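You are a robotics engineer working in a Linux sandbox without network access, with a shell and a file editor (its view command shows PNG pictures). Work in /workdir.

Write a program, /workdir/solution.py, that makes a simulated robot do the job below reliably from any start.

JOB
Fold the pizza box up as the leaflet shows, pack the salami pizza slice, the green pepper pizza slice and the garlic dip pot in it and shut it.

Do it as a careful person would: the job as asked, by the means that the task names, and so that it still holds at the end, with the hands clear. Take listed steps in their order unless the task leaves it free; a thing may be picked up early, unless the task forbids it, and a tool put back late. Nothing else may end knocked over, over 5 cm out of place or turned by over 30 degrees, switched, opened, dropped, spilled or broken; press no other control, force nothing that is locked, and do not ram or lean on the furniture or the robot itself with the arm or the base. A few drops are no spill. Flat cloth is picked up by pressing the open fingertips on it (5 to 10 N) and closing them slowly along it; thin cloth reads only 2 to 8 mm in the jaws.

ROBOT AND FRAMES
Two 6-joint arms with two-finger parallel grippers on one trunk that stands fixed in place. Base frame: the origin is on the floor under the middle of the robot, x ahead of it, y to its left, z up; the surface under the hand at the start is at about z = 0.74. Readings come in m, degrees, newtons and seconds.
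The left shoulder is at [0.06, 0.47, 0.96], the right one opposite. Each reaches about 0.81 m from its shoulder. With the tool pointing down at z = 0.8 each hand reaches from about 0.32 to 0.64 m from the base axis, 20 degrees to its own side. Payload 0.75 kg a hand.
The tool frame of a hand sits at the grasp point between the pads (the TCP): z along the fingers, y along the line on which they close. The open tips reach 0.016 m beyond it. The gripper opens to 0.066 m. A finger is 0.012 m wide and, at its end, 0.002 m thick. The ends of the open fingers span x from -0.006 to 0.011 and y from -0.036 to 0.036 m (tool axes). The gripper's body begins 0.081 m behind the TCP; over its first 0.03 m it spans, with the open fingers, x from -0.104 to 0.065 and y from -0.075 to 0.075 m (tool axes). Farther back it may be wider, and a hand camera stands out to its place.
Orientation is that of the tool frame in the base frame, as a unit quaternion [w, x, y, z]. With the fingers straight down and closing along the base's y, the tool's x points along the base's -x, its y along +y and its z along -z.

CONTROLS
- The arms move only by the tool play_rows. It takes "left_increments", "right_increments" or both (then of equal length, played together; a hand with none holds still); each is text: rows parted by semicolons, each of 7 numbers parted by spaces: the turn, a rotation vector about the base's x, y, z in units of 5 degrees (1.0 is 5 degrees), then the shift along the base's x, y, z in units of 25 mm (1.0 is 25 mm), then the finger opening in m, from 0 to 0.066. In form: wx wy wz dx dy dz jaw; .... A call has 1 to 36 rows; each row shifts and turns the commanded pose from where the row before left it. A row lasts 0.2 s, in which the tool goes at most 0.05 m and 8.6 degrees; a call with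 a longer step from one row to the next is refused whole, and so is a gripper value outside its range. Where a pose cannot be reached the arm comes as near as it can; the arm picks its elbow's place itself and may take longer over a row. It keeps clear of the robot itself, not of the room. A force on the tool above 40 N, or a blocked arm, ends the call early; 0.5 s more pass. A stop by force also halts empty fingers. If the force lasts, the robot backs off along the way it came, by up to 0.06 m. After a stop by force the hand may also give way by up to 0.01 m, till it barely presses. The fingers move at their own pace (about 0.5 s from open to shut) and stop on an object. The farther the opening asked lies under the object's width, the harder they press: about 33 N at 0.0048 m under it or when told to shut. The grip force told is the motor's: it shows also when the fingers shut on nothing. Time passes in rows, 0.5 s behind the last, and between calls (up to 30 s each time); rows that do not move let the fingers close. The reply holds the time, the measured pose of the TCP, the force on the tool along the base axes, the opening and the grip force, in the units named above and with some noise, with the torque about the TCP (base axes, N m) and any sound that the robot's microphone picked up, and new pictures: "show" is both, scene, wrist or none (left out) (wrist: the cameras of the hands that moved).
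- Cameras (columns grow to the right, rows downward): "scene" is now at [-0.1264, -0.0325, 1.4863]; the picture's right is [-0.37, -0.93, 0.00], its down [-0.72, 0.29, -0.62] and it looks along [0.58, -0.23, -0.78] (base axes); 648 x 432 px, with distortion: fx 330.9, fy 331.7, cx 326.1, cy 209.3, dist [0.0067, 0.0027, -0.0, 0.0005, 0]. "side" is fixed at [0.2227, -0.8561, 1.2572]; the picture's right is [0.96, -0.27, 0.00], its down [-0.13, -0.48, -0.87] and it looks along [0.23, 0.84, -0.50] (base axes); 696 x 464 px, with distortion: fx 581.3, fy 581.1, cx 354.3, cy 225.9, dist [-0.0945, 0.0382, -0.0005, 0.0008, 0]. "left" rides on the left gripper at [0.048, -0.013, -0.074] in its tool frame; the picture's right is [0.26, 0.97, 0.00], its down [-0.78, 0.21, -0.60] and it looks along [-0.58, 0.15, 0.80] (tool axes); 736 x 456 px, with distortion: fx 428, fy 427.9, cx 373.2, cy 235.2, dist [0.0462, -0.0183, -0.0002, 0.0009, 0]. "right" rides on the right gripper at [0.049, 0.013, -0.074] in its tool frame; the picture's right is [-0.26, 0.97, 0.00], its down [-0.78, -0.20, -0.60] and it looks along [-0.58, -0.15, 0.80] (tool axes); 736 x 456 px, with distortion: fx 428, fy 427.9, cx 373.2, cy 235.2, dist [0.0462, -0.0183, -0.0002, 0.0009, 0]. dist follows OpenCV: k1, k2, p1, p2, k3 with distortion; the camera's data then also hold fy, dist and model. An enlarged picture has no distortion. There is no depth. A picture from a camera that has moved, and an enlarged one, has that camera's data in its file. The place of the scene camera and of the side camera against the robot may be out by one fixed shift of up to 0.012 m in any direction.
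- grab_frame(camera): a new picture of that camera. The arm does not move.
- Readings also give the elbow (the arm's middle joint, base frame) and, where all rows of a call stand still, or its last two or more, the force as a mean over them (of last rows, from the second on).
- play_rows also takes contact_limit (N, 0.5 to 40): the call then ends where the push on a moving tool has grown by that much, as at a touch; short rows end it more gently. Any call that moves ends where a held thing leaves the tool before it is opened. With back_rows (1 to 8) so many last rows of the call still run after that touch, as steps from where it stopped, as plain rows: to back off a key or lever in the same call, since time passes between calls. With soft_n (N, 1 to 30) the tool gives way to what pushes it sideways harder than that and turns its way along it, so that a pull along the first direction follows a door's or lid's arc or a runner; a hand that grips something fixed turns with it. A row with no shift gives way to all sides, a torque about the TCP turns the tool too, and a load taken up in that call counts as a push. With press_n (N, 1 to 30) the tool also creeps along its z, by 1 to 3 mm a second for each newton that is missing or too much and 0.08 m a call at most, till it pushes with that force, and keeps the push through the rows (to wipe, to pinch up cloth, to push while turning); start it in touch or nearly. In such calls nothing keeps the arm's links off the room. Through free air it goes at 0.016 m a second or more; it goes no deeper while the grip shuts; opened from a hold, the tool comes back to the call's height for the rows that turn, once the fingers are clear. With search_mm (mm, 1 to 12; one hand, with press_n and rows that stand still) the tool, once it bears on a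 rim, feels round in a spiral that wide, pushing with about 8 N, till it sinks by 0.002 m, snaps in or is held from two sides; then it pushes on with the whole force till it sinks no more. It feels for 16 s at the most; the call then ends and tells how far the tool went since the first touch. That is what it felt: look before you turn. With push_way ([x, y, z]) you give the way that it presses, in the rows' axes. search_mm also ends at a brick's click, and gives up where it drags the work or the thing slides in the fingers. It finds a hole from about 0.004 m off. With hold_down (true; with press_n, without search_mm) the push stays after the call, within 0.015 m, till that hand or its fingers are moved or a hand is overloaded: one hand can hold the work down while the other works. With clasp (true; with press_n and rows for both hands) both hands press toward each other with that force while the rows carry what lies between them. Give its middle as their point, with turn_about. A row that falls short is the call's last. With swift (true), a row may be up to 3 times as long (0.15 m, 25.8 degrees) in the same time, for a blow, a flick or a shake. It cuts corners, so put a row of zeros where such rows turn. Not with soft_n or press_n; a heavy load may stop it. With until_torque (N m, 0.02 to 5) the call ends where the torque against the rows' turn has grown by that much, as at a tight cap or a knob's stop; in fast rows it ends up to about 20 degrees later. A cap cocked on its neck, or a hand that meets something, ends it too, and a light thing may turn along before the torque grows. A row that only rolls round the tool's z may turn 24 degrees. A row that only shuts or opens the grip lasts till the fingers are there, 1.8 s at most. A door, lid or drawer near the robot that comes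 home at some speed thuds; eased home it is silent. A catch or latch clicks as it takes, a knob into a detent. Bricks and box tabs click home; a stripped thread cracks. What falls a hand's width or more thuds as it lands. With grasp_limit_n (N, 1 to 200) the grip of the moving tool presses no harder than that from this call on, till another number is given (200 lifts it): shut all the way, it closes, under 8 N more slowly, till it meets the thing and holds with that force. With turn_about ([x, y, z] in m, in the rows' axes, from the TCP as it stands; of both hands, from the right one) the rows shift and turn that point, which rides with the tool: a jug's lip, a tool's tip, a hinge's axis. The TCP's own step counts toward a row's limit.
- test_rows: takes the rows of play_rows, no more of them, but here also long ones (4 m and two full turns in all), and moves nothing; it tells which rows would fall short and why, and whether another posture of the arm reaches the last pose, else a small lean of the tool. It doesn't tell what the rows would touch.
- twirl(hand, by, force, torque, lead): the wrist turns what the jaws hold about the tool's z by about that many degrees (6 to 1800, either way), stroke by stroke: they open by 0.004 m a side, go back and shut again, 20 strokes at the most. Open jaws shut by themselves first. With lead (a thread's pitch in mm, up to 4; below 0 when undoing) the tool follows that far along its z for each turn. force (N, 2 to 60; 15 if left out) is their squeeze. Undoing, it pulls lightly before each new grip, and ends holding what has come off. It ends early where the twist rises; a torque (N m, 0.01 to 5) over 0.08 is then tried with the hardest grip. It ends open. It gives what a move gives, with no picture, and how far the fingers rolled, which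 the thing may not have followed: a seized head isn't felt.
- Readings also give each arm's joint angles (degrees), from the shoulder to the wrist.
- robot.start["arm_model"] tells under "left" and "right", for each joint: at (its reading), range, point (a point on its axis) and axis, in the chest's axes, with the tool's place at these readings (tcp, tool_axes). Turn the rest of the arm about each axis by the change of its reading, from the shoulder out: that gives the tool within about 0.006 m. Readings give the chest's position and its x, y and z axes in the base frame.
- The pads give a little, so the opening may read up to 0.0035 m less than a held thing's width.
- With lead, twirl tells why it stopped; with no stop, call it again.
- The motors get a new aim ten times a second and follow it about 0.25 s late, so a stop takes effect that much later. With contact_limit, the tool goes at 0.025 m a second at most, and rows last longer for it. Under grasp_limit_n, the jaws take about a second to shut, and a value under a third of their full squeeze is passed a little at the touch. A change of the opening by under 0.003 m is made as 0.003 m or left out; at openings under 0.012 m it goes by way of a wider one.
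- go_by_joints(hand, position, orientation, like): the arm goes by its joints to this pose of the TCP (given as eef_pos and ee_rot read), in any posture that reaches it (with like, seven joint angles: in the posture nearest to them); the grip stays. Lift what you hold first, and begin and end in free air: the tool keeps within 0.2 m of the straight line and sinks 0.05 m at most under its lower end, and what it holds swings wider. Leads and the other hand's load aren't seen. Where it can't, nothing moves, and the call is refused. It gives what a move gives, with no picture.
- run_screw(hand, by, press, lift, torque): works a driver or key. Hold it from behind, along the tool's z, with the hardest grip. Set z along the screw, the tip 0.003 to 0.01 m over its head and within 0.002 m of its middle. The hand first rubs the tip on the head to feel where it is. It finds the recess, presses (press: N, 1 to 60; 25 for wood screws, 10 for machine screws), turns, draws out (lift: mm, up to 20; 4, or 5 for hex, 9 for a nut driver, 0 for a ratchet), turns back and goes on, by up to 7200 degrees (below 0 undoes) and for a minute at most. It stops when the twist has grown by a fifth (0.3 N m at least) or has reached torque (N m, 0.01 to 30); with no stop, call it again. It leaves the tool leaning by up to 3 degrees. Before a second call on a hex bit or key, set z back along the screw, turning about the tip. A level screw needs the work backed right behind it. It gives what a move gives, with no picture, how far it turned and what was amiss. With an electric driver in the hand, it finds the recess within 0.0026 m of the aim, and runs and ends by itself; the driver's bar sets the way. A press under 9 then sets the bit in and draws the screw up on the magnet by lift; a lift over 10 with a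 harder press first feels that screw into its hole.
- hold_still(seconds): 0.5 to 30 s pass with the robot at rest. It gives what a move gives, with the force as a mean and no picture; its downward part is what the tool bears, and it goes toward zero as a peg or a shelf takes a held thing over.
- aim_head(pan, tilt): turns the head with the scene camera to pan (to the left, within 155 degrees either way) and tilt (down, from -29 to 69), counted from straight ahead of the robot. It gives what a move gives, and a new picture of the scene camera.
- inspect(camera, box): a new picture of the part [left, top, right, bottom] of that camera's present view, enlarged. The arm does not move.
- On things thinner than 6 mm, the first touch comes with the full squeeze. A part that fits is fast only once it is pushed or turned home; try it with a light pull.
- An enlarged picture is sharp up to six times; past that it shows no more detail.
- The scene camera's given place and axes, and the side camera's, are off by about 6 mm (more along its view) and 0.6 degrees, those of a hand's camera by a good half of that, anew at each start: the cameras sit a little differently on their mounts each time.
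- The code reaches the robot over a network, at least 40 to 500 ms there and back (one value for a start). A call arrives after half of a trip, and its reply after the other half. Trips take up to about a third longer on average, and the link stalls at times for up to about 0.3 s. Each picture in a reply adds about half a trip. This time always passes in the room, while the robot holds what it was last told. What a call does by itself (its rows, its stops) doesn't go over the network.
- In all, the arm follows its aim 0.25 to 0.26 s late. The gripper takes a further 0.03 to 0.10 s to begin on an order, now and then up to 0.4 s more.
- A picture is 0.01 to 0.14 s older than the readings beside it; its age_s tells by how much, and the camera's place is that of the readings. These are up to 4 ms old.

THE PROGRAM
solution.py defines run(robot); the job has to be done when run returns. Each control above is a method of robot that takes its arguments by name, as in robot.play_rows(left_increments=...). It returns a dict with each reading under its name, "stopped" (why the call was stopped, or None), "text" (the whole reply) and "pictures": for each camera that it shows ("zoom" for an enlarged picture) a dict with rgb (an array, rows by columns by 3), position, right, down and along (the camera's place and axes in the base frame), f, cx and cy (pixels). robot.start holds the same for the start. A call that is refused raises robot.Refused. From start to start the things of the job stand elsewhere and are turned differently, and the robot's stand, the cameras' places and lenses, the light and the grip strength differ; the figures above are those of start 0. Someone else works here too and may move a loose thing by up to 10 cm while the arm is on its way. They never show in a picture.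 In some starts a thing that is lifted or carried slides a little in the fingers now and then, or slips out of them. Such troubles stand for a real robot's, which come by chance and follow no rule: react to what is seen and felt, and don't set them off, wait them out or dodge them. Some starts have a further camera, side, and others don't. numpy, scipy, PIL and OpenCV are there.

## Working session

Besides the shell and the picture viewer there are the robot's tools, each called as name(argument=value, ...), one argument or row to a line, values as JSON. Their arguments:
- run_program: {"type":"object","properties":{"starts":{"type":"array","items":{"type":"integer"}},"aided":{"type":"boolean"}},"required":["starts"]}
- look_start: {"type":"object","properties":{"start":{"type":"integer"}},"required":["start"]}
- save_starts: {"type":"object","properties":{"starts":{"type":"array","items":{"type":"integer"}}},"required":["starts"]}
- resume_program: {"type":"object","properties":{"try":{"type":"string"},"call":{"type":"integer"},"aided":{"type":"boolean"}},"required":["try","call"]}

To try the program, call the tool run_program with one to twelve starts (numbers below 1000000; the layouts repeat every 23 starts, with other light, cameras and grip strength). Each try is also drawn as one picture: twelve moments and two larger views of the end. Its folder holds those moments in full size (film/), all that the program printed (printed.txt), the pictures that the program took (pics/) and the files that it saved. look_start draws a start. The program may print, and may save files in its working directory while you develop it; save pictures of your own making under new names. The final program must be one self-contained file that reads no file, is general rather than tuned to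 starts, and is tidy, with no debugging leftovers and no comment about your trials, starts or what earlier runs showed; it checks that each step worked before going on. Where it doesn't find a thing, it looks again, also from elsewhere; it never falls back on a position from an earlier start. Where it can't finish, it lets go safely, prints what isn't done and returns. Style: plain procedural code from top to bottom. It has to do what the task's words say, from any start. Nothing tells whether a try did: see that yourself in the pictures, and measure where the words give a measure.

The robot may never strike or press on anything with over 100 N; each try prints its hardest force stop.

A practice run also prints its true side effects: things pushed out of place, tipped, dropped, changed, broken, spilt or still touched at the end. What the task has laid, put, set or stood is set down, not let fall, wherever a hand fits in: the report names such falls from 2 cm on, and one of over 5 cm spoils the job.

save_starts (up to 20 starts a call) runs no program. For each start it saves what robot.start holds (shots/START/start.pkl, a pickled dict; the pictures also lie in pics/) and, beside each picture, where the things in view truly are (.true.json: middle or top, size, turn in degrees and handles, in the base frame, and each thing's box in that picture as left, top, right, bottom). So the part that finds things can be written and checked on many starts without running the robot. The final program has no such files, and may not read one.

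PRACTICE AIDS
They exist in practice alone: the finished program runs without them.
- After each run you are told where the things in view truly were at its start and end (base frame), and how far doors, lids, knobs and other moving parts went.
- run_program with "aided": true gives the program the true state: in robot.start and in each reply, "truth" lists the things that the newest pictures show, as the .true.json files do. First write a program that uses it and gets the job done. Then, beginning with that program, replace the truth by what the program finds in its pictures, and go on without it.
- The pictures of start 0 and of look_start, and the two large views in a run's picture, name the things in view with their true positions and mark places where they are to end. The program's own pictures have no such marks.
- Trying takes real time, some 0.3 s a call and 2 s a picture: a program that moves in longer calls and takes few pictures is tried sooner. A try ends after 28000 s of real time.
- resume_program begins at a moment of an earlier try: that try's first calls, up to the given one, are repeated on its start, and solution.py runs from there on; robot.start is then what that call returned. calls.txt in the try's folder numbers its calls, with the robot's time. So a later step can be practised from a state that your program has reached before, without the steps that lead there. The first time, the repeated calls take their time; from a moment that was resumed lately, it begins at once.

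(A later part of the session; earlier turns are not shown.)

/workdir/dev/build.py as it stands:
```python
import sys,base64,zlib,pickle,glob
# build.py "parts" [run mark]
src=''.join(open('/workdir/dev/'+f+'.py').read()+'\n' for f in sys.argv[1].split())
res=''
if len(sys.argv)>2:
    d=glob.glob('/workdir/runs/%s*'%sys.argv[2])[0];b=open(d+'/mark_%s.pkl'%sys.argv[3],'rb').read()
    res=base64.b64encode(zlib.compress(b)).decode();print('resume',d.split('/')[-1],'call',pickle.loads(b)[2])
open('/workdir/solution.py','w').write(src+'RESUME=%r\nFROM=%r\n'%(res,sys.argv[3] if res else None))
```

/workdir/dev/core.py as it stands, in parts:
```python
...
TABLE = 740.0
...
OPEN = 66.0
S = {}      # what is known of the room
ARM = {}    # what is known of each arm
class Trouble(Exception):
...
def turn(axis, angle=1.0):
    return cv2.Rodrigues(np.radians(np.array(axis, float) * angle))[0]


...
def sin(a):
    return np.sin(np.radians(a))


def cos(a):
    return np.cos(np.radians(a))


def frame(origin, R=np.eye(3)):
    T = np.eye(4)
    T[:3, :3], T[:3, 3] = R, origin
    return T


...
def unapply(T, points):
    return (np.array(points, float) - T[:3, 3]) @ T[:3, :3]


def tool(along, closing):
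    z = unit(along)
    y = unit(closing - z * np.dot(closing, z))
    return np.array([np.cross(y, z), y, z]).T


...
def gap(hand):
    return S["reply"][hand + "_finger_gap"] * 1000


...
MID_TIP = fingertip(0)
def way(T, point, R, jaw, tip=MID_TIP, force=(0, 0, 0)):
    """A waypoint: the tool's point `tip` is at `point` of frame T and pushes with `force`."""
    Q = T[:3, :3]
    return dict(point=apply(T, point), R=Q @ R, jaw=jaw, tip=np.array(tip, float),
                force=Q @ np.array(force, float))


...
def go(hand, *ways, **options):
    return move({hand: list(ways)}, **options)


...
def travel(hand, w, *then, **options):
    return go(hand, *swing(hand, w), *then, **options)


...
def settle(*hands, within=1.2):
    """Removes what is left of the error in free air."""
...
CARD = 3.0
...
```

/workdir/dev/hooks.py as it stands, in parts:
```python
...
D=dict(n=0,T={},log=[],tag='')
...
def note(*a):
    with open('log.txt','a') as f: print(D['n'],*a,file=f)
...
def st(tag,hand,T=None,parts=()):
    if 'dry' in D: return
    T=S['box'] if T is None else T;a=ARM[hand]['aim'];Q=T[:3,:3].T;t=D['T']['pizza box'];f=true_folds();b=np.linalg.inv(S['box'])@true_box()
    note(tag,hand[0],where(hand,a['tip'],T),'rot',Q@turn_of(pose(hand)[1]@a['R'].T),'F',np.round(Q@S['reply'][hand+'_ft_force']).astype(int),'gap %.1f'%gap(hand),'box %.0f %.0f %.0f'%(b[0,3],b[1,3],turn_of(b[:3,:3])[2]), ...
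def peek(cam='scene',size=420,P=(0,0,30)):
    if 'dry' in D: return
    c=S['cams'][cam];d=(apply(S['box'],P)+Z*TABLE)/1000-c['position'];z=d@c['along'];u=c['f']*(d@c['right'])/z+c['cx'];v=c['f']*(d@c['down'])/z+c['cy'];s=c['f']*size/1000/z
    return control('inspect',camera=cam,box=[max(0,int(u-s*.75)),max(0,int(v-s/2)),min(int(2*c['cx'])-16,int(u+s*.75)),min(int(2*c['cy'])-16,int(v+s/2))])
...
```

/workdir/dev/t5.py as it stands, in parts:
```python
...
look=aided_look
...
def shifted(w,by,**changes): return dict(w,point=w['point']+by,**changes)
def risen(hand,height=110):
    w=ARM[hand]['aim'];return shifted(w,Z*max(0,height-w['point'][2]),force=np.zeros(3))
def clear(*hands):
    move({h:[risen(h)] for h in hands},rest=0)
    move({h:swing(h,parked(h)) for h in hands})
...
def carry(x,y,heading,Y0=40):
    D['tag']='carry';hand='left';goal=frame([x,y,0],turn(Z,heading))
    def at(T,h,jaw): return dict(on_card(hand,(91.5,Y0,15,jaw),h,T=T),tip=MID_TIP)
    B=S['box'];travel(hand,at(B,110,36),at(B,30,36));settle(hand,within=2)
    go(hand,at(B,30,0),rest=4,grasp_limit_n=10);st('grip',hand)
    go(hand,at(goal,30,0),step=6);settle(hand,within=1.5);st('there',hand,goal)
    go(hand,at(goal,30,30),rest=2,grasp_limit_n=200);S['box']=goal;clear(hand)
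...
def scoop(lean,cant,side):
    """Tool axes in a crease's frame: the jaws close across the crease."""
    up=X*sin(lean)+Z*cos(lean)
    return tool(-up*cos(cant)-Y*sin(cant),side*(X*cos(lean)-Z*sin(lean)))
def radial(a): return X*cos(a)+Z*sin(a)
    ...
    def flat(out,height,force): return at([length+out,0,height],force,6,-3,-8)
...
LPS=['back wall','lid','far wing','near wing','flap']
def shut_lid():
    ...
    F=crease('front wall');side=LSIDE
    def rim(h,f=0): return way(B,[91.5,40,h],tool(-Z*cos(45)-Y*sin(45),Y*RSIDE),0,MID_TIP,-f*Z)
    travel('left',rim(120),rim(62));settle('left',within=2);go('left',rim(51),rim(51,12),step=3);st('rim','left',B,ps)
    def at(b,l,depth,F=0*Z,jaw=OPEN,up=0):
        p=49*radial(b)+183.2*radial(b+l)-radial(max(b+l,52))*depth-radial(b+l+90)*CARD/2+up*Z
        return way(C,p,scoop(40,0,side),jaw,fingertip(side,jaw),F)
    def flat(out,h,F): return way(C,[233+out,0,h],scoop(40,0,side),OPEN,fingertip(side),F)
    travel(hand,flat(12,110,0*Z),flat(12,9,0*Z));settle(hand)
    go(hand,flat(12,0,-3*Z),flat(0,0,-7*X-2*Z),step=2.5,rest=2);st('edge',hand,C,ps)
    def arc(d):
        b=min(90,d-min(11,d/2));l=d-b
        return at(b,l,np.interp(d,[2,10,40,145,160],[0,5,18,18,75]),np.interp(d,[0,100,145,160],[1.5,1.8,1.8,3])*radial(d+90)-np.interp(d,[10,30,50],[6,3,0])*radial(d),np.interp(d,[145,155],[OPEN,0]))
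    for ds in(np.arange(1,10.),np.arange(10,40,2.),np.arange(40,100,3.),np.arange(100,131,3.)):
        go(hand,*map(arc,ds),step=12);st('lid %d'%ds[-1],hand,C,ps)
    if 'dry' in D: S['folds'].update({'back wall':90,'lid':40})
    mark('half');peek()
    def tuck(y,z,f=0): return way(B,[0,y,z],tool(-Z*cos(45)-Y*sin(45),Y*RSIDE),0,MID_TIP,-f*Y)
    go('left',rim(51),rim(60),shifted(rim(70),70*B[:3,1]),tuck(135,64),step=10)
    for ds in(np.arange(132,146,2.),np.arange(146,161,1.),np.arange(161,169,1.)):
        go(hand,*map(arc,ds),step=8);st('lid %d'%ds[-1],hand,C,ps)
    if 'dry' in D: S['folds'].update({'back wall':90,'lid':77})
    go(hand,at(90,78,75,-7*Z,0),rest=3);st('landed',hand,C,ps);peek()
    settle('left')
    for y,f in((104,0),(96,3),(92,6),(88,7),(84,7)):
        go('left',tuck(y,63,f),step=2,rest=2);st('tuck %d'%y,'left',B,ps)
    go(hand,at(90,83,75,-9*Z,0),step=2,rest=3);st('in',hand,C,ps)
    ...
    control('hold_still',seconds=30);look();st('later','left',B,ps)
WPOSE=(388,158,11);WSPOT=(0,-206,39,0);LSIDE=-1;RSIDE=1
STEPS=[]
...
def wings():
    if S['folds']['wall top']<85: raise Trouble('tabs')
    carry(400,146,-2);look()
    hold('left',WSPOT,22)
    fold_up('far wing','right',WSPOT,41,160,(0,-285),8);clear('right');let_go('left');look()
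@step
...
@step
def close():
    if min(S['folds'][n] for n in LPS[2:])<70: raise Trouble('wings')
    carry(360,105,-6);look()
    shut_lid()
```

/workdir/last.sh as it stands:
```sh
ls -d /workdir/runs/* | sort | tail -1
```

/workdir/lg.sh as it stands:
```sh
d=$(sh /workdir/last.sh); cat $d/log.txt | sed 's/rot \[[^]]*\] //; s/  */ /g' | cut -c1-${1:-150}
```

```bash
cd /workdir/dev; python3 - <<'E'
s=open('t5.py').read()
s=s.replace("""    def rim(h,f=0): return way(B,[91.5,40,h],tool(-Z*cos(45)-Y*sin(45),Y*RSIDE),0,MID_TIP,-f*Z)
    travel('left',rim(120),rim(62));settle('left',within=2);go('left',rim(51),rim(51,12),step=3);st('rim','left',B,ps)
""","""    slant=tool(-Z*cos(42)-Y*sin(42),-X)
    def rim(h,jaw,f=0): return way(B,[91.5,40,h],slant,jaw,MID_TIP,-f*Z)
    travel('left',rim(120,26),rim(38,26));settle('left',within=2);go('left',rim(38,0),rest=4);go('left',rim(38,0,6));st('rim','left',B,ps)
""")
s=s.replace("tool(-Z*cos(45)-Y*sin(45),Y*RSIDE)","slant")
s=s.replace("go('left',rim(51),rim(60),shifted(rim(70),70*B[:3,1]),tuck(135,64),step=10)","go('left',rim(38,22),rest=3);go('left',shifted(rim(66,22),30*B[:3,1]),shifted(rim(70,22),90*B[:3,1]),tuck(135,64),step=10)")
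open('t5.py','w').write(s)
E
python3 build.py "core hooks t5 main";  python3 dry.py -v -e "S['folds'].update({n:90 for n in PANELS if n not in LPS[:2]});close()" | cut -c1-140 | head -50; python3 build.py "core hooks t5 main" 025 ears
```

```text
carry carry 34 hh 999  | l  [ 29  48  69  16  57 -71]
carry carry 35 hh 999  | l  [ 29  48  69  16  57 -71]
carry carry 36 hh 999  | l  [ 35  41  83  17  50 -72]
carry carry 37 hh 999  | l  [ 35  41  83  17  50 -72]
carry clear 23 hh 999  | l  [ 35  33  80  15  60 -68]
carry clear 24 hh 999  | l  [  9 -17 130   0  67   0]
lid shut_lid 178 hh 999  | l  [25 40 94 60 47 66]
lid shut_lid 178 hh 999  | l  [25 40 94 60 47 66]
lid shut_lid 178 hh 999  | l  [25 40 94 60 47 66]
lid shut_lid 183 hh 331  | r  [ 24  24 132  87  34 -50]
lid shut_lid 184 hh 319  | r  [ 26  26 130  90  33 -52]
lid shut_lid 189 hh 315  | r  [ 27  21 130  83  33 -42]
lid shut_lid 189 hh 273  | r  [ 34  10 121  58  36  -5]
lid shut_lid 189 hh 142  | r  [52 27 74 28 47 44]
lid shut_lid 189 hh 70  | r  [56 48 45 22 53 55]
lid shut_lid 193 hh 70  | l pan 10 far wing [25 40 94 60 47 66]
lid shut_lid 193 hh 65  | l pan 11 far wing [ 15  23 123  63  48  48]
lid shut_lid 195 hh 58  | r  [58 58 30 20 56 58]
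lid shut_lid 195 hh 59  | r  [55 48 66 34 34 38]
lid shut_lid 195 hh 120  | r pan 8 lid [55 50 65 34 33 38]
lid shut_lid 197 hh 120  | r  [55 50 65 34 33 38]
lid shut_lid 200 hh 90  | l  [ 20  24 121  66  45  51]
lid shut_lid 200 hh 82  | l  [ 21  24 121  67  45  51]
lid shut_lid 200 hh 78  | l  [ 22  24 121  67  45  52]
lid shut_lid 200 hh 74  | l  [ 22  24 120  67  44  52]
lid shut_lid 200 hh 70  | l  [ 23  25 120  67  44  52]
lid shut_lid 201 hh 68  | r  [55 51 65 35 33 37]
lid shut_lid 202 hh 73  | l  [ 19  23 122  65  46  52]
lid shut_lid 204 hh 94  | r  [55 53 64 36 32 36]
lid shut_lid 204 hh 95  | r  [55 53 64 36 32 36]
lid shut_lid 207 hh 53  | l  [ 25  27 119  70  42  52]
lid let_go 29 hh 53  | r fin 0 lid [55 52 64 35 33 37]
lid clear 23 hh 61  | r  [55 47 63 31 37 42]
lid clear 24 hh 86  | r  [  9 -17 130   0  67   0]
lid let_go 29 hh 547  | l fin 0 lid [ 25  25 119  68  43  54]
lid clear 23 hh 538  | l  [ 25  18 118  61  46  64]
lid clear 24 hh 545  | l  [  9 -17 130   0  67   0]
resume 025_start15 call 75
```

resume_program(
  try="025_start15",
  call=75,
  aided=true,
)

```text
start 15: the program ran to its end; ended at 901 s after 278 calls; force stops 0; side effects: none; picture: runs/033_start15/film.png
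truly, at the start (base frame, m): pizza box middle [0.431, 0.124, 0.741], turned 178.0 degrees; salami pizza slice middle [0.611, -0.359, 0.762], turned 92.0 degrees; pizza box inside top [0.431, 0.122, 0.743], turned 178.0 degrees; green pepper pizza slice middle [0.526, -0.368, 0.762], turned 101.0 degrees; garlic dip pot middle [0.439, -0.378, 0.763], turned -83.0 degrees; pizza board middle [0.526, -0.368, 0.746], turned -83.0 degrees; pizza box right back ear middle [0.311, 0.007, 0.741], turned to 0.0 degrees (shut 90.0, open 0.0); pizza box right side middle [0.315, 0.127, 0.741], turned to 0.0 degrees (shut 90.0, open 0.0); pizza box back wall middle [0.427, 0.003, 0.741], turned to -0.0 degrees (shut 90.0, open 0.0); pizza box lid flap middle [0.421, -0.225, 0.741], turned to 0.0 degrees (shut 90.0, open 0.0); pizza box right lid wing middle [0.318, -0.114, 0.741], turned to 0.0 degrees (shut 90.0, open 0.0); pizza box lid middle [0.424, -0.113, 0.741], turned to 0.0 degrees (shut 90.0, open 0.0); pizza box right front ear middle [0.319, 0.25, 0.741], turned to -0.0 degrees (shut 90.0, open 0.0); pizza box left back ear middle [0.543, 0.0, 0.741], turned to 0.0 degrees (shut 90.0, open 0.0); pizza box left side middle [0.547, 0.12, 0.741], turned to 0.0 degrees (shut 90.0, open 0.0); pizza box front wall middle [0.435, 0.245, 0.741], turned to -0.0 degrees (shut 90.0, open 0.0)
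truly, at the end (base frame, m): pizza box middle [0.369, 0.112, 0.742], turned 174.0 degrees; salami pizza slice middle [0.611, -0.359, 0.762], turned 92.0 degrees; pizza box inside top [0.368, 0.111, 0.743], turned 174.0 degrees; green pepper pizza slice middle [0.526, -0.368, 0.762], turned 101.0 degrees; garlic dip pot middle [0.439, -0.378, 0.763], turned -83.0 degrees; pizza box lid flap middle [0.334, -0.207, 0.809], turned to 78.8 degrees (shut 90.0, open 0.0); pizza box right front ear middle [0.317, 0.212, 0.765], turned to 89.6 degrees (shut 90.0, open 0.0); pizza box wall top middle [0.379, 0.205, 0.79], turned to 91.4 degrees (shut 90.0, open 0.0); pizza box front wall middle [0.379, 0.209, 0.766], turned to 89.4 degrees (shut 90.0, open 0.0); pizza box inner wall middle [0.378, 0.201, 0.766], turned to 87.7 degrees (shut 90.0, open 0.0); pizza board middle [0.526, -0.368, 0.746], turned -83.0 degrees; pizza box right side middle [0.278, 0.122, 0.766], turned to 91.5 degrees (shut 90.0, open 0.0); pizza box lid middle [0.344, -0.121, 0.765], turned to 15.4 degrees (shut 90.0, open 0.0); pizza box right lid wing middle [0.257, -0.109, 0.785], turned to 89.1 degrees (shut 90.0, open 0.0); pizza box left lid wing middle [0.428, -0.128, 0.785], turned to 98.4 degrees (shut 90.0, open 0.0); pizza box left side middle [0.459, 0.103, 0.766], turned to 90.5 degrees (shut 90.0, open 0.0)
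truly, parts that move: pizza box right back ear turns from 90 (shut) to 0 (open) degrees: 0 at the start, -35.1 to 161.9 on the way, 85.9 at the end; pizza box right side turns from 90 (shut) to 0 (open) degrees: 0 at the start, 0 to 93.1 on the way, 91.5 at the end; pizza box back wall turns from 90 (shut) to 0 (open) degrees: -0 at the start, -0.6 to -0 on the way, -0.4 at the end; pizza box lid flap turns from 90 (shut) to 0 (open) degrees: 0 at the start, 0 to 139.5 on the way, 78.8 at the end; pizza box right lid wing turns from 90 (shut) to 0 (open) degrees: 0 at the start, 0 to 160.6 on the way, 89.1 at the end; pizza box lid turns from 90 (shut) to 0 (open) degrees: 0 at the start, 0 to 39.3 on the way, 15.4 at the end; pizza box right front ear turns from 90 (shut) to 0 (open) degrees: -0 at the start, -38.1 to 164.9 on the way, 89.6 at the end; pizza box left back ear turns from 90 (shut) to 0 (open) degrees: 0 at the start, -40.7 to 154.3 on the way, 81.8 at the end
```

```bash
cd /workdir; sh lg.sh 130 | head -150
```

```text
75 MARK ears
84 push 8 r [42.5 14.6 8.5] F [ 7 -3 -6] gap 51.2 box 0 0 0 12.6 93.0
85 push 58 r [25.6 14.6 34.5] F [10 -3 -8] gap 40.3 box 0 0 0 61.2 92.3
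86 push 109 r [-10.2 16. 37.2] F [ 9 -4 -6] gap 40.0 box 0 0 0 118.3 91.4
87 push 160 r [-35.5 18.1 23.2] F [11 -3 -6] gap 40.0 box 0 0 0 161.9 82.5
88 free r [ 21.6 -81.9 36.5] F [-1 6 1] gap 40.0 box 0 0 0 86.2 82.5
97 grip l [94.1 39.8 33.4] F [ 3 -2 0] gap 2.2 box 3 -1 0 
101 there l [95.5 43.3 33.2] F [ 4 2 10] gap 2.2 box -25 -7 -5 
110 push 3 r [ 39.3 -20.7 9.1] F [-8 -7 -9] gap 54.2 box 0 0 0 19.7 90.9
111 push 55 r [ 23.5 -17.2 38. ] F [8 0 3] gap 39.4 box 0 0 0 68.9 90.4
112 push 107 r [ -8. -14.7 42.3] F [12 3 8] gap 39.4 box 0 0 0 111.3 90.4
113 push 160 r [-32.4 -14.6 24.6] F [5 4 5] gap 39.4 box 0 0 0 154.3 82.8
114 free r [21. 80.4 39.1] F [ 0 -6 1] gap 39.4 box 1 -1 0 82.0 82.8
120 MARK ears2
124 push 3 l [38.1 17.7 0.7] F [ -3 5 -12] gap 53.0 box -0 2 0 6.1 83.7
125 push 55 l [24.9 15.3 32.3] F [ 1 5 -11] gap 39.4 box -0 2 0 68.6 84.4
126 push 107 l [-9.8 13.5 41.5] F [ 4 -2 8] gap 39.4 box -0 2 0 118.9 84.4
127 push 160 l [-33.8 12.6 19.4] F [ 4 -1 10] gap 39.4 box -0 2 0 161.5 79.0
128 free l [ 20.5 -85.1 36.8] F [-1 5 0] gap 39.4 box -0 2 0 86.1 78.8
132 push 6 l [ 41.3 -14.6 2.3] F [ 0 3 -7] gap 53.0 box 1 2 0 8.6 82.9
133 push 57 l [ 25.6 -15. 31.9] F [ 4 3 -7] gap 41.5 box 1 2 0 66.6 83.8
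134 push 108 l [ -9.6 -16.6 39.1] F [ 5 4 -7] gap 41.5 box 1 2 0 120.3 83.8
135 push 160 l [-36.5 -16.5 18.2] F [-1 -7 6] gap 41.2 box 1 2 0 164.9 76.6
136 free l [22. 85.8 37.4] F [ 1 -6 -1] gap 41.5 box 1 2 0 88.0 75.9
137 MARK front
142 in l [-0.1 1.6 33.9] F [13 -6 6] gap 51.5 box 0 0 0 92.0
143 out l [ 15.1 1.9 101.1] F [ 1 -2 -7] gap 50.5 box 0 0 0 91.9
145 in l [-2.8 0.6 30.7] F [12 -2 -5] gap 51.2 box -2 1 1 92.0
146 out l [17.1 -0.8 95.6] F [ 2 -1 -6] gap 50.5 box -2 1 1 91.9
150 edge l [105.8 1.9 -1.5] F [14 10 6] gap 66.0 box -2 1 1 -0.0 -0.0 -0.0 86.1 87.9 91.9 91.9
151 toe l [103. 2.2 -2.3] F [10 -1 -1] gap 66.0 box -1 1 1 2.8 0.5 0.1 86.1 87.9 91.8 91.9
152 lift 14 l [99.4 2. 18.8] F [10 1 -5] gap 66.0 box -1 1 1 8.0 7.5 6.8 86.1 87.9 91.6 91.9
153 lift 22 l [93.4 1.7 33.1] F [ 8 3 -5] gap 66.0 box -1 1 1 13.2 11.6 10.5 86.1 87.9 91.4 91.9
154 lift 30 l [86.8 0.9 45.8] F [ 6 3 -5] gap 66.0 box -1 1 1 21.2 12.1 10.8 86.2 87.9 91.1 91.9
155 lift 38 l [78.1 -0. 54. ] F [ 4 1 -4] gap 59.2 box -1 1 1 28.2 12.8 11.5 86.4 88.0 90.8 91.9
156 lift 44 l [67.4 -0.5 59.7] F [ 3 2 -4] gap 54.2 box -1 1 1 37.4 10.9 9.8 86.9 88.2 90.6 91.9
157 over 55 l [53. -0.8 64.6] F [ 3 1 -4] gap 43.4 box -1 1 1 47.8 9.7 8.5 87.4 88.5 90.4 91.9
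158 over 67 l [33.6 -0.2 71. ] F [ 6 10 2] gap 33.2 box -1 1 1 63.0 7.4 6.1 88.2 88.9 90.3 91.9
159 over 79 l [14.6 -0.6 75. ] F [ 6 11 2] gap 30.4 box -1 1 1 78.1 6.4 5.2 89.0 89.3 90.3 91.9
160 over 88 l [ 4. -1.1 76.2] F [ 7 11 2] gap 30.4 box -1 1 1 86.3 6.0 4.9 89.4 89.5 90.3 91.9
160 held l [ 4. -1.1 76.2] F [ 7 11 2] gap 30.4 box -1 1 1 86.3 6.0 4.9 89.4 89.5 90.3 91.9
161 back l [80.3 0.1 52.4] F [-1 -2 3] gap 58.3 box -1 1 1 42.4 1.4 1.4 86.9 88.4 90.3 91.9
163 MARK roll
167 under l [47.4 5.3 61.2] F [1 3 3] gap 55.5 box 0 0 0 58.6 2.4 2.2
168 roll 1.0 l [-24.2 6.4 90.3] F [6 8 2] gap 54.9 box -0 1 0 90.6 22.6 12.9 90.1 90.1 89.8 91.9
169 roll 2.0 l [-39.7 7.5 79.8] F [8 7 8] gap 55.8 box -0 1 0 90.5 42.9 12.7 90.5 90.6 89.8 91.9
170 roll 3.0 l [-40.7 3.7 60.4] F [12 8 11] gap 56.7 box -0 1 0 90.7 65.0 12.2 94.6 94.6 89.7 91.8
171 roll 4.0 l [-47.3 3.4 38.8] F [5 7 4] gap 55.5 box -0 1 0 90.6 93.2 11.1 93.7 93.2 89.8 91.6
172 roll 5.0 l [-30.3 2.6 8.4] F [3 8 5] gap 55.8 box -0 1 0 90.6 98.5 50.8 91.9 91.9 90.6 91.6
172 MARK preclamp
173 low l [-10.4 1.1 2.2] F [ 6 10 9] gap 41.2 box -0 1 0 90.1 97.3 50.7
174 clamp l [-1.4 0.5 2.5] F [-13 -7 -10] gap 8.4 box -0 1 0 90.0 70.5 109.6
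175 up l [-4.4 -0.3 18.3] F [-14 -4 -13] gap 25.7 box -0 1 0 89.8 72.9 107.3
176 >> heard: click, click
176 drag l [-4.2 0.4 10.8] F [-11 -2 8] gap 25.7 box -0 1 0 89.6 80.2 100.2
177 drag l [-4.1 1. 7.1] F [-11 -2 8] gap 25.7 box -0 1 0 89.6 80.2 100.2
178 drag l [-4.1 1.5 1.9] F [-11 -2 8] gap 25.7 box -0 1 0 89.6 80.2 100.2
179 wait l [-4.7 1.6 1.6] F [-7 -4 3] gap 24.8 box -0 2 0 89.6 80.2 100.2
180 free l [-11.7 0.7 6.4] F [4 7 2] gap 23.6 box -0 2 0 89.5 80.2 98.8
187 ridge 5 l [-6.3 1.5 51.8] F [ 1 1 10] gap 65.4 box -0 2 0 89.8 80.2 98.8
188 ridge 22 l [-6.4 1.5 50.2] F [ 1 3 25] gap 65.4 box -0 2 0 89.5 91.5 87.7
189 off l [-7.6 -1. 78.8] F [ 1 0 -6] gap 66.0 box -0 2 0 89.4 91.5 87.7
192 MARK wings
194 grip l [90.1 39.4 27.6] F [-4 2 3] gap 2.2 box -1 -0 0 
198 there l [91.3 41.4 29.1] F [-1 1 -5] gap 2.2 box 2 30 3 
210 edge r [41.8 2. 0.1] F [17 1 2] gap 66.0 box 1 -1 -0 0.0
211 toe r [39.6 2.3 -0.3] F [ 5 -5 7] gap 66.0 box 1 -2 -0 6.6
212 lift 14 r [37.8 1.9 4.8] F [25 7 -7] gap 66.0 box 2 -2 -0 13.3
213 lift 22 r [37.3 1.8 6.9] F [21 5 -9] gap 66.0 box 2 -2 -0 16.6
214 lift 30 r [33. 1.5 16. ] F [18 4 -6] gap 66.0 box 2 -2 -1 30.4
215 lift 38 r [30.7 1.5 18.2] F [12 1 -5] gap 60.8 box 3 -2 -1 33.7
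216 lift 44 r [28.9 1.6 21.3] F [12 2 -6] gap 55.2 box 3 -2 -1 38.5
217 over 69 r [13.8 2. 30.1] F [14 4 -3] gap 31.6 box 3 -2 -1 65.8
218 over 90 r [-0.7 2.5 29.6] F [16 6 -3] gap 31.6 box 3 -2 -1 89.2
219 over 111 r [-11.6 2.5 28.1] F [14 5 0] gap 31.3 box 3 -2 -1 111.5
220 over 132 r [-20.5 2.8 22.6] F [12 5 1] gap 31.0 box 3 -2 -1 132.8
221 more 142 r [-22.8 2.8 20.3] F [10 6 1] gap 31.0 box 3 -2 -1 139.1
222 more 152 r [-26.5 2.6 15.4] F [4 2 6] gap 30.7 box 3 -2 -1 151.0
223 more 160 r [-29.4 2.8 8.5] F [2 3 6] gap 30.7 box 3 -2 -1 166.4
224 more 160 r [-29.7 2.6 8.3] F [-1 1 5] gap 31.0 box 3 -2 -1 167.0
225 more 160 r [-30.2 1.8 8.2] F [4 4 4] gap 30.7 box 3 -2 -1 167.9
226 more 160 r [-30.4 1.6 8.2] F [2 3 2] gap 31.0 box 3 -2 -1 167.9
226 held r [-30.4 1.6 8.2] F [2 3 2] gap 31.0 box 3 -2 -1 167.9
227 back r [ 8.9 1.4 28.7] F [-11 -5 4] gap 30.7 box 3 -2 -1 98.5
235 MARK wing2
238 grip l [89.4 39.6 28.4] F [-3 1 3] gap 2.2 box -2 -0 -0 
241 there l [91.1 40.6 30.3] F [-6 5 2] gap 2.2 box -16 10 14 
252 edge r [40.9 1.7 0.1] F [27 9 13] gap 66.0 box 1 -2 0 0.0
253 toe r [36.2 0.4 -0.9] F [ 6 -2 0] gap 66.0 box 1 -2 0 6.8
254 lift 14 r [35.7 1.1 3. ] F [ 9 -2 -9] gap 66.0 box 1 -2 0 11.9
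255 lift 22 r [34.1 2. 7.9] F [13 -1 -9] gap 66.0 box -1 -3 0 18.8
256 lift 30 r [31.7 2.1 13.6] F [13 1 -8] gap 66.0 box -1 -3 0 27.9
257 lift 38 r [28.1 2.1 19.1] F [ 8 1 -5] gap 60.5 box -1 -3 0 36.1
258 lift 44 r [23.7 1.2 22.7] F [10 1 -5] gap 54.9 box -1 -3 0 45.3
259 over 69 r [ 7. 0.9 29.4] F [8 0 0] gap 31.6 box -1 -3 0 72.6
260 over 90 r [ 3.7 0.9 28.1] F [13 3 5] gap 31.6 box -1 -3 0 76.2
261 over 111 r [-6.8 -0.4 25.2] F [13 3 8] gap 31.6 box -1 -3 0 98.7
262 over 132 r [-18. -0.3 20.7] F [10 1 8] gap 31.0 box -1 -3 0 127.5
263 more 142 r [-21.5 -0. 17.5] F [9 3 7] gap 31.0 box -1 -3 0 138.0
264 more 152 r [-24.5 -0.2 13.8] F [ 6 2 10] gap 30.7 box -1 -3 0 149.4
265 more 160 r [-26.7 -0.4 9.8] F [7 2 8] gap 30.7 box -1 -3 0 160.6
265 held r [-26.7 -0.4 9.8] F [7 2 8] gap 30.7 box -1 -3 0 160.6
266 back r [ 3.8 -0.3 30.8] F [-8 -3 -5] gap 30.7 box -1 -3 0 89.1
271 MARK flap
275 edge r [41. -0.9 -0. ] F [20 -8 13] gap 66.0 box 0 0 0 0.0
276 toe r [36.9 -2. -1.5] F [15 7 0] gap 66.0 box 0 0 1 7.6
277 lift 14 r [36.6 -2.3 1.4] F [17 1 -6] gap 66.0 box 0 0 1 11.3
278 lift 22 r [34.9 -2. 8.3] F [17 -5 -5] gap 66.0 box 0 0 1 21.6
279 lift 30 r [ 6.9 -4.4 18.1] F [ 6 -2 -7] gap 66.0 box 0 0 1 70.3
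280 lift 38 r [ 4.9 -4.5 19.1] F [-2 13 -8] gap 59.5 box 0 0 1 74.3
281 lift 44 r [ 7.4 -4.8 19.6] F [-3 13 -7] gap 53.6 box 0 0 1 70.6
282 over 69 r [ 5.7 -5.9 23.3] F [ 3 -4 -1] gap 31.9 box 0 0 1 74.9
283 over 90 r [ 6.4 -6.1 23.7] F [ 10 -16 2] gap 29.5 box 0 0 1 75.1
284 over 111 r [-0.2 -2.5 23.2] F [ 10 -16 5] gap 29.5 box 0 0 1 90.8
285 over 132 r [-13.4 -2.5 19.3] F [ 9 -12 7] gap 29.1 box 0 0 1 125.5
286 more 136 r [-16. -2. 16.8] F [ 9 -17 5] gap 29.5 box 0 0 1 134.2
287 more 140 r [-16.6 -1.8 16.5] F [ 10 -17 6] gap 29.5 box 0 0 1 136.2
288 more 142 r [-18.1 -0.7 16.1] F [ 10 -16 5] gap 29.5 box 0 0 1 139.5
288 held r [-18.1 -0.7 16.1] F [ 10 -16 5] gap 29.5 box 0 0 1 139.5
289 back r [12.4 0. 22.1] F [-7 16 -5] gap 28.8 box 0 0 1 78.6
298 MARK close
302 grip l [92.2 41. 30.7] F [ 8 -6 1] gap 2.2 box 0 2 0 
306 there l [93.2 41.1 31.2] F [11 -4 0] gap 2.2 box -34 -44 -17 
314 rim l [93.1 38.8 38.9] F [-5 2 8] gap 1.9 box 2 1 -0 0.0 -0.0 98.4 89.1 78.6
319 edge r [228.8 1.4 1.2] F [10 -7 9] gap 66.0 box 3 1 -0 0.0 0.4 98.4 89.1 78.6
320 lid 9 r [225.3 2.4 28.6] F [ 6 -2 -7] gap 66.0 box 4 2 -0 0.0 4.5 98.4 89.1 78.6
321 lid 38 r [178. 3.3 123.2] F [ 6 -1 -3] gap 66.0 box 6 7 -0 0.0 39.3 98.4 89.1 78.6
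322 lid 97 r [-18.6 -4.1 208. ] F [11 -7 -2] gap 65.7 box 6 7 -0 -0.0 15.3 98.4 89.1 78.6
323 lid 130 r [-106. -3.7 166.7] F [18 -8 -2] gap 65.7 box 6 7 -0 -0.0 15.3 98.4 89.1 78.6
323 MARK half
327 lid 144 r [-132.7 -3.5 134.6] F [ 21 -10 -1] gap 65.7 box 6 7 -0 -0.0 15.3 98.4 89.1 78.6
328 lid 160 r [-99.1 -5.8 69.8] F [-14 7 -4] gap 0.0 box 6 7 -0 -0.0 15.3 98.4 89.1 78.6
329 lid 168 r [-102.5 -3. 58.8] F [11 -6 4] gap 0.0 box 6 7 -0 -0.0 15.3 98.4 89.1 78.6
330 landed r [-100.3 -4. 50.4] F [ 6 -3 3] gap 0.0 box 6 7 -0 -0.0 15.3 98.4 89.1 78.6
334 tuck 104 l [ 2.1 103.9 64.1] F [-7 3 3] gap 0.0 box 6 7 -0 -0.0 15.3 98.4 89.1 78.6
335 tuck 96 l [-0.7 91.2 64.4] F [-7 3 2] gap 0.0 box 6 7 -0 -0.0 15.3 98.4 89.1 78.6
336 tuck 92 l [-2.6 81.8 65.5] F [-6 3 4] gap 0.0 box 6 7 -0 -0.0 15.3 98.4 89.1 78.6
337 tuck 88 l [-4.1 75.4 66.1] F [-6 3 3] gap 0.0 box 6 7 -0 -0.0 15.3 98.4 89.1 78.6
338 tuck 84 l [-3.6 71.9 66.2] F [-6 3 3] gap 0.0 box 6 7 -0 -0.0 15.3 98.4 89.1 78.6
339 in r [-97.3 -5.2 34.1] F [ 8 -5 3] gap 0.0 box 6 7 -0 -0.0 15.3 98.4 89.1 78.6
341 home 10 r [-98. -5.1 20.5] F [ 4 -3 4] gap 0.0 box 6 7 -0 -0.0 15.3 98.4 89.1 78.6
342 home 16 r [-93.2 -7.3 8.8] F [-1 1 2] gap 0.0 box 6 7 -0 -0.0 15.3 98.4 89.1 78.6
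343 press l [-3.7 73.7 41.2] F [1 1 4] gap 0.0 box 6 7 -0 -0.0 15.3 98.4 89.1 78.6
350 end l [-95.2 315.2 195.6] F [ 7 -1 1] gap 66.0 box 0 0 -0 -0.4 15.4 98.4 89.1 78.8
353 later l [-97.4 316.3 195.1] F [ 3 -1 -1] gap 66.0 box 0 0 -0 -0.4 15.4 98.4 89.1 78.8
353 MARK end
353 END {'front wall': 89.4, 'wall top': 91.4, 'inner wall': 87.7, 'lid': 15.4, 'flap': 78.8, 'far side': 90.5, 'near side': 91.5,
```

```bash
cd /workdir/dev; python3 - <<'E'
s=open('t5.py').read()
a=s.index("    def flat(out,h,F): return way(C,[233+out");b=s.index("    def arc(d):")
s=s[:a]+"""    f=S['folds']['flap']
    def pinch(d,jaw,F=0,up=0):
        p=49*radial(0.8*d)+183.2*radial(d)+(22+up)*radial(d+f)
        return way(C,p,scoop(90-f-0.6*d,CANT,side),jaw,MID_TIP,F*(radial(d+90)+radial(d)))
    travel(hand,pinch(0,36,0,70),pinch(0,36));settle(hand,within=2)
    go(hand,pinch(0,0),rest=4,grasp_limit_n=10);st('pinch',hand,C,ps)
    for ds in(np.arange(2,21,2.),np.arange(22,49,2.)):
        go(hand,*[pinch(d,0,1.5) for d in ds],step=12);st('raise %d'%ds[-1],hand,C,ps)
    go(hand,*[pinch(d,0) for d in np.arange(44,25,-4.)],pinch(26,OPEN),rest=2,grasp_limit_n=200);st('let',hand,C,ps)
    go(hand,at(16,4,-22),at(11,3,-15),at(11,3,18),step=10);st('under',hand,C,ps)
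"""+s[b:]
s=s.replace("""        return at(b,l,np.interp(d,[2,10,40,145,160],[0,5,18,18,75]),np.interp(d,[0,100,145,160],[1.5,1.8,1.8,3])*radial(d+90)-np.interp(d,[10,30,50],[6,3,0])*radial(d),np.interp(d,[145,155],[OPEN,0]))
    for ds in(np.arange(1,10.),np.arange(10,40,2.),np.arange(40,100,3.),np.arange(100,131,3.)):""",
"""        return at(b,l,np.interp(d,[145,160],[18,75]),np.interp(d,[0,100,145,160],[1.5,1.8,1.8,3])*radial(d+90),np.interp(d,[145,155],[OPEN,0]))
    for ds in(np.arange(16,40,3.),np.arange(40,70,3.),np.arange(70,100,3.),np.arange(100,116,3.),np.arange(118,131,3.)):""")
s=s.replace("LSIDE=-1;","CANT=0;LSIDE=-1;")
s=s.replace("41,160,(0,-285)","41,166,(0,-285)")
a=s.index("@step\ndef close")
s=s[:a]+"""FOOD={'salami pizza slice':(42,-28,76),'green pepper pizza slice':(-42,-28,104),'garlic dip pot':(0,42,90)}
def food(name):
    if 'dry' in D: x,y,yaw=FT[name]
    else:
        t=D['T'][name];x,y,yaw=t['centre'][0]*1000,t['centre'][1]*1000,t['yaw']
    if 'pot' in name: return frame([x,y,12],turn(Z,90))
    return frame([x-17*cos(yaw),y-17*sin(yaw),12],turn(Z,yaw))
FT={'salami pizza slice':(611,-359,92),'green pepper pizza slice':(526,-368,101),'garlic dip pot':(439,-378,0)}
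def pack(name):
    D['tag']=name;hand='right';pot='pot' in name
    x,y,yaw=FOOD[name];goal=S['box']@frame([x,y,CARD],turn(Z,yaw));T=food(name)
    lean=33 if pot else 22;R=tool(X*sin(lean)-Z*cos(lean),Y)
    def at(T,up,jaw): return way(T,[0,0,(20 if pot else 11)+up],R,jaw,[1,0,0 if pot else 10])
    def rep(tag):
        st(tag,hand,T)
        if 'dry' not in D: t=D['T'][name];note('  ',unapply(S['box'],np.array(t['centre'])*1000-Z*TABLE),t['yaw'],t['tilt'],S['reply']['right_gripper_force'])
    travel(hand,at(T,90,OPEN),at(T,32,OPEN));settle(hand,within=1.5)
    go(hand,at(T,0,OPEN),step=8);settle(hand,within=1.5);rep('down')
    go(hand,at(T,0,0),rest=7,grasp_limit_n=5 if pot else 3);rep('grip')
    width=gap(hand);S['carrying']=True
    go(hand,at(T,15,0),step=5);rep('up')
    ok=go(hand,at(T,50,0),at(goal,60,0),at(goal,14,0),step=20);settle(hand,within=1.5);rep('over');S['carrying']=False
    go(hand,at(goal,0.5,0),step=4,rest=2);rep('set')
    go(hand,at(goal,0.5,min(OPEN,width+12)),rest=3);rep('open')
    go(hand,at(goal,25,min(OPEN,width+12)),step=8,rest=0);go(hand,risen(hand));rep('off')
@step
def close():
    if min(S['folds'][n] for n in LPS[2:])<70: raise Trouble('wings')
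    carry(352,102,-6);look()
    for n in FOOD: pack(n)
    go('right',ARM['right']['aim'],grasp_limit_n=200);clear('right');look();peek()
@step
def lid():
    shut_lid()
"""
open('t5.py','w').write(s)
E
python3 build.py "core hooks t5 main";  python3 dry.py -v -e "S['folds'].update({n:90 for n in PANELS if n not in LPS[:2]});S['folds']['flap']=79;close();lid()" | cut -c1-140 | head -70; python3 build.py "core hooks t5 main" 033 close
```

```text
carry carry 34 hh 999  | l  [ 29  48  69  16  57 -71]
carry carry 35 hh 999  | l  [ 29  48  69  16  57 -71]
carry carry 36 hh 999  | l  [ 36  40  85  17  49 -71]
carry carry 37 hh 999  | l  [ 36  40  85  17  49 -71]
carry clear 23 hh 999  | l  [ 36  32  82  15  59 -67]
carry clear 24 hh 999  | l  [  9 -17 130   0  67   0]
salami pizza slice pack 284 hh 655  | r x 637 [  2  52  58  23  71 -98]
salami pizza slice pack 285 hh 719  | r x 650 [   2   56   59   24   68 -100]
salami pizza slice pack 286 hh 723  | r x 650 [   2   56   59   24   68 -100]
salami pizza slice pack 288 hh 721  | r x 648 [  2  54  59  24  69 -99]
salami pizza slice pack 289 hh 236  | r x 637 [ 57  56  57   7  46 -17]
salami pizza slice pack 290 hh 251  | r  [ 57  57  57   7  44 -17]
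salami pizza slice pack 291 hh 255  | r  [ 57  57  57   7  44 -17]
salami pizza slice pack 292 hh 246  | r  [ 57  55  57   7  47 -17]
salami pizza slice pack 292 hh 226  | r  [ 57  49  54   6  56 -16]
green pepper pizza slice pack 284 hh 249  | r  [   1   39   85   25   63 -113]
green pepper pizza slice pack 285 hh 704  | r  [   1   42   85   25   59 -114]
green pepper pizza slice pack 286 hh 708  | r  [   1   42   85   25   59 -114]
green pepper pizza slice pack 288 hh 705  | r  [   1   41   85   25   61 -114]
green pepper pizza slice pack 289 hh 218  | r  [ 61  51  66  18  46 -47]
green pepper pizza slice pack 290 hh 237  | r  [ 61  53  66  18  45 -48]
green pepper pizza slice pack 291 hh 241  | r  [ 61  53  66  18  45 -48]
green pepper pizza slice pack 292 hh 231  | r  [ 61  50  66  18  47 -47]
green pepper pizza slice pack 292 hh 207  | r  [ 61  44  63  16  56 -44]
garlic dip pot pack 284 hh 230  | r  [  -2   26  114   44   51 -124]
garlic dip pot pack 285 hh 694  | r  [  -2   31  114   47   48 -129]
garlic dip pot pack 286 hh 698  | r  [  -2   31  114   47   48 -129]
garlic dip pot pack 288 hh 695  | r  [  -2   29  114   46   49 -127]
garlic dip pot pack 289 hh 174  | r lim 5 [ 61  64  44  19  43 -34]
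garlic dip pot pack 290 hh 195  | r lim 4 [ 61  66  44  19  42 -34]
garlic dip pot pack 291 hh 199  | r lim 4 [ 61  66  44  19  42 -34]
garlic dip pot pack 292 hh 189  | r lim 5 [ 61  63  44  18  44 -33]
garlic dip pot pack 292 hh 164  | r  [ 61  58  42  16  51 -30]
garlic dip pot close 298 hh 164  | r  [ 61  58  42  16  51 -30]
garlic dip pot clear 23 hh 164  | r  [ 61  58  42  16  51 -30]
garlic dip pot clear 24 hh 183  | r  [  9 -17 130   0  67   0]
lid shut_lid 178 hh 507  | l  [26 40 96 61 46 65]
lid shut_lid 178 hh 524  | l  [26 40 96 61 46 65]
lid shut_lid 178 hh 524  | l  [26 40 96 61 46 65]
lid shut_lid 186 hh 324  | r  [ 36  21 123  17  29  27]
lid shut_lid 187 hh 324  | r  [ 36  21 123  17  29  27]
lid shut_lid 189 hh 287  | r  [ 43  16 110  -1  55  50]
lid shut_lid 189 hh 222  | r  [53 29 73 -9 93 60]
lid shut_lid 190 hh 232  | r  [ 45  17 104  -3  63  53]
lid shut_lid 191 hh 286  | r  [ 29  19 130  82  32 -38]
lid shut_lid 196 hh 275  | r  [ 34   9 123  60  35  -7]
lid shut_lid 196 hh 212  | r  [ 44  11 103  40  41  24]
lid shut_lid 196 hh 142  | r  [52 26 77 28 46 44]
lid shut_lid 196 hh 103  | r  [55 36 61 24 49 50]
lid shut_lid 196 hh 70  | r  [57 46 49 22 51 54]
lid shut_lid 200 hh 70  | l pan 10 far wing [26 40 96 61 46 65]
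lid shut_lid 200 hh 65  | l pan 11 far wing [ 16  22 124  65  47  48]
lid shut_lid 202 hh 58  | r  [58 55 37 20 53 57]
lid shut_lid 202 hh 59  | r  [56 46 69 34 33 38]
lid shut_lid 202 hh 120  | r pan 8 lid [56 49 68 35 32 37]
lid shut_lid 204 hh 120  | r  [56 49 68 35 32 37]
lid shut_lid 207 hh 90  | l  [ 21  23 123  67  45  50]
lid shut_lid 207 hh 82  | l  [ 22  24 122  68  44  51]
lid shut_lid 207 hh 78  | l  [ 23  24 122  68  44  51]
lid shut_lid 207 hh 74  | l  [ 23  24 122  68  43  51]
lid shut_lid 207 hh 70  | l  [ 24  24 122  69  43  52]
lid shut_lid 208 hh 68  | r  [56 50 67 36 31 36]
lid shut_lid 209 hh 73  | l  [ 20  22 123  66  46  51]
lid shut_lid 211 hh 94  | r  [56 51 67 37 30 35]
lid shut_lid 211 hh 95  | r  [56 51 67 37 30 35]
lid shut_lid 214 hh 53  | l  [ 26  26 121  71  42  51]
lid let_go 29 hh 53  | r fin 0 lid [56 50 67 36 31 36]
lid clear 23 hh 61  | r  [56 46 66 31 36 42]
lid clear 24 hh 86  | r  [  9 -17 130   0  67   0]
lid let_go 29 hh 543  | l fin 0 lid [ 26  24 121  69  42  54]
resume 033_start15 call 298
```

resume_program(
  try="033_start15",
  call=298,
  aided=true,
)

```text
start 15: the program ran to its end; ended at 1039 s after 114 calls; force stops 0; side effects: none; picture: runs/034_start15/film.png
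truly, at the start (base frame, m): pizza box middle [0.431, 0.124, 0.741], turned 178.0 degrees; salami pizza slice middle [0.611, -0.359, 0.762], turned 92.0 degrees; pizza box inside top [0.431, 0.122, 0.743], turned 178.0 degrees; green pepper pizza slice middle [0.526, -0.368, 0.762], turned 101.0 degrees; garlic dip pot middle [0.439, -0.378, 0.763], turned -83.0 degrees; pizza board middle [0.526, -0.368, 0.746], turned -83.0 degrees; pizza box right back ear middle [0.311, 0.007, 0.741], turned to 0.0 degrees (shut 90.0, open 0.0); pizza box right side middle [0.315, 0.127, 0.741], turned to 0.0 degrees (shut 90.0, open 0.0); pizza box back wall middle [0.427, 0.003, 0.741], turned to -0.0 degrees (shut 90.0, open 0.0); pizza box lid flap middle [0.421, -0.225, 0.741], turned to 0.0 degrees (shut 90.0, open 0.0); pizza box right lid wing middle [0.318, -0.114, 0.741], turned to 0.0 degrees (shut 90.0, open 0.0); pizza box lid middle [0.424, -0.113, 0.741], turned to 0.0 degrees (shut 90.0, open 0.0); pizza box right front ear middle [0.319, 0.25, 0.741], turned to -0.0 degrees (shut 90.0, open 0.0); pizza box left back ear middle [0.543, 0.0, 0.741], turned to 0.0 degrees (shut 90.0, open 0.0); pizza box left side middle [0.547, 0.12, 0.741], turned to 0.0 degrees (shut 90.0, open 0.0); pizza box front wall middle [0.435, 0.245, 0.741], turned to -0.0 degrees (shut 90.0, open 0.0)
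truly, at the end (base frame, m): pizza box middle [0.345, 0.104, 0.741], turned 169.0 degrees; salami pizza slice middle [0.384, 0.079, 0.753], turned 67.0 degrees; pizza box inside top [0.345, 0.102, 0.743], turned 169.0 degrees; green pepper pizza slice middle [0.308, 0.089, 0.753], turned 98.0 degrees; garlic dip pot middle [0.36, 0.144, 0.754], turned -88.0 degrees; pizza box lid flap middle [0.282, -0.224, 0.78], turned to 65.3 degrees (shut 90.0, open 0.0); pizza box right front ear middle [0.302, 0.207, 0.765], turned to 89.6 degrees (shut 90.0, open 0.0); pizza box wall top middle [0.362, 0.196, 0.79], turned to 91.4 degrees (shut 90.0, open 0.0); pizza box front wall middle [0.363, 0.199, 0.766], turned to 89.4 degrees (shut 90.0, open 0.0); pizza board middle [0.525, -0.368, 0.746], turned -83.0 degrees; pizza box inner wall middle [0.362, 0.192, 0.766], turned to 87.7 degrees (shut 90.0, open 0.0); pizza box left lid wing middle [0.383, -0.145, 0.77], turned to 98.4 degrees (shut 90.0, open 0.0); pizza box lid middle [0.301, -0.128, 0.751], turned to 6.0 degrees (shut 90.0, open 0.0); pizza box right side middle [0.256, 0.121, 0.766], turned to 91.4 degrees (shut 90.0, open 0.0); pizza box right lid wing middle [0.215, -0.113, 0.771], turned to 89.1 degrees (shut 90.0, open 0.0); pizza box left side middle [0.435, 0.087, 0.766], turned to 90.1 degrees (shut 90.0, open 0.0)
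truly, parts that move: pizza box right back ear turns from 90 (shut) to 0 (open) degrees: 0 at the start, -35.1 to 161.9 on the way, 86.2 at the end; pizza box right side turns from 90 (shut) to 0 (open) degrees: 0 at the start, 0 to 93.1 on the way, 91.4 at the end; pizza box back wall turns from 90 (shut) to 0 (open) degrees: -0 at the start, -0.6 to 0.1 on the way, 0 at the end; pizza box lid flap turns from 90 (shut) to 0 (open) degrees: 0 at the start, 0 to 139.5 on the way, 65.3 at the end; pizza box right lid wing turns from 90 (shut) to 0 (open) degrees: 0 at the start, 0 to 160.6 on the way, 89.1 at the end; pizza box lid turns from 90 (shut) to 0 (open) degrees: 0 at the start, 0 to 34.1 on the way, 6 at the end; pizza box right front ear turns from 90 (shut) to 0 (open) degrees: -0 at the start, -38.1 to 164.9 on the way, 89.6 at the end; pizza box left back ear turns from 90 (shut) to 0 (open) degrees: 0 at the start, -40.7 to 154.3 on the way, 82 at the end
```

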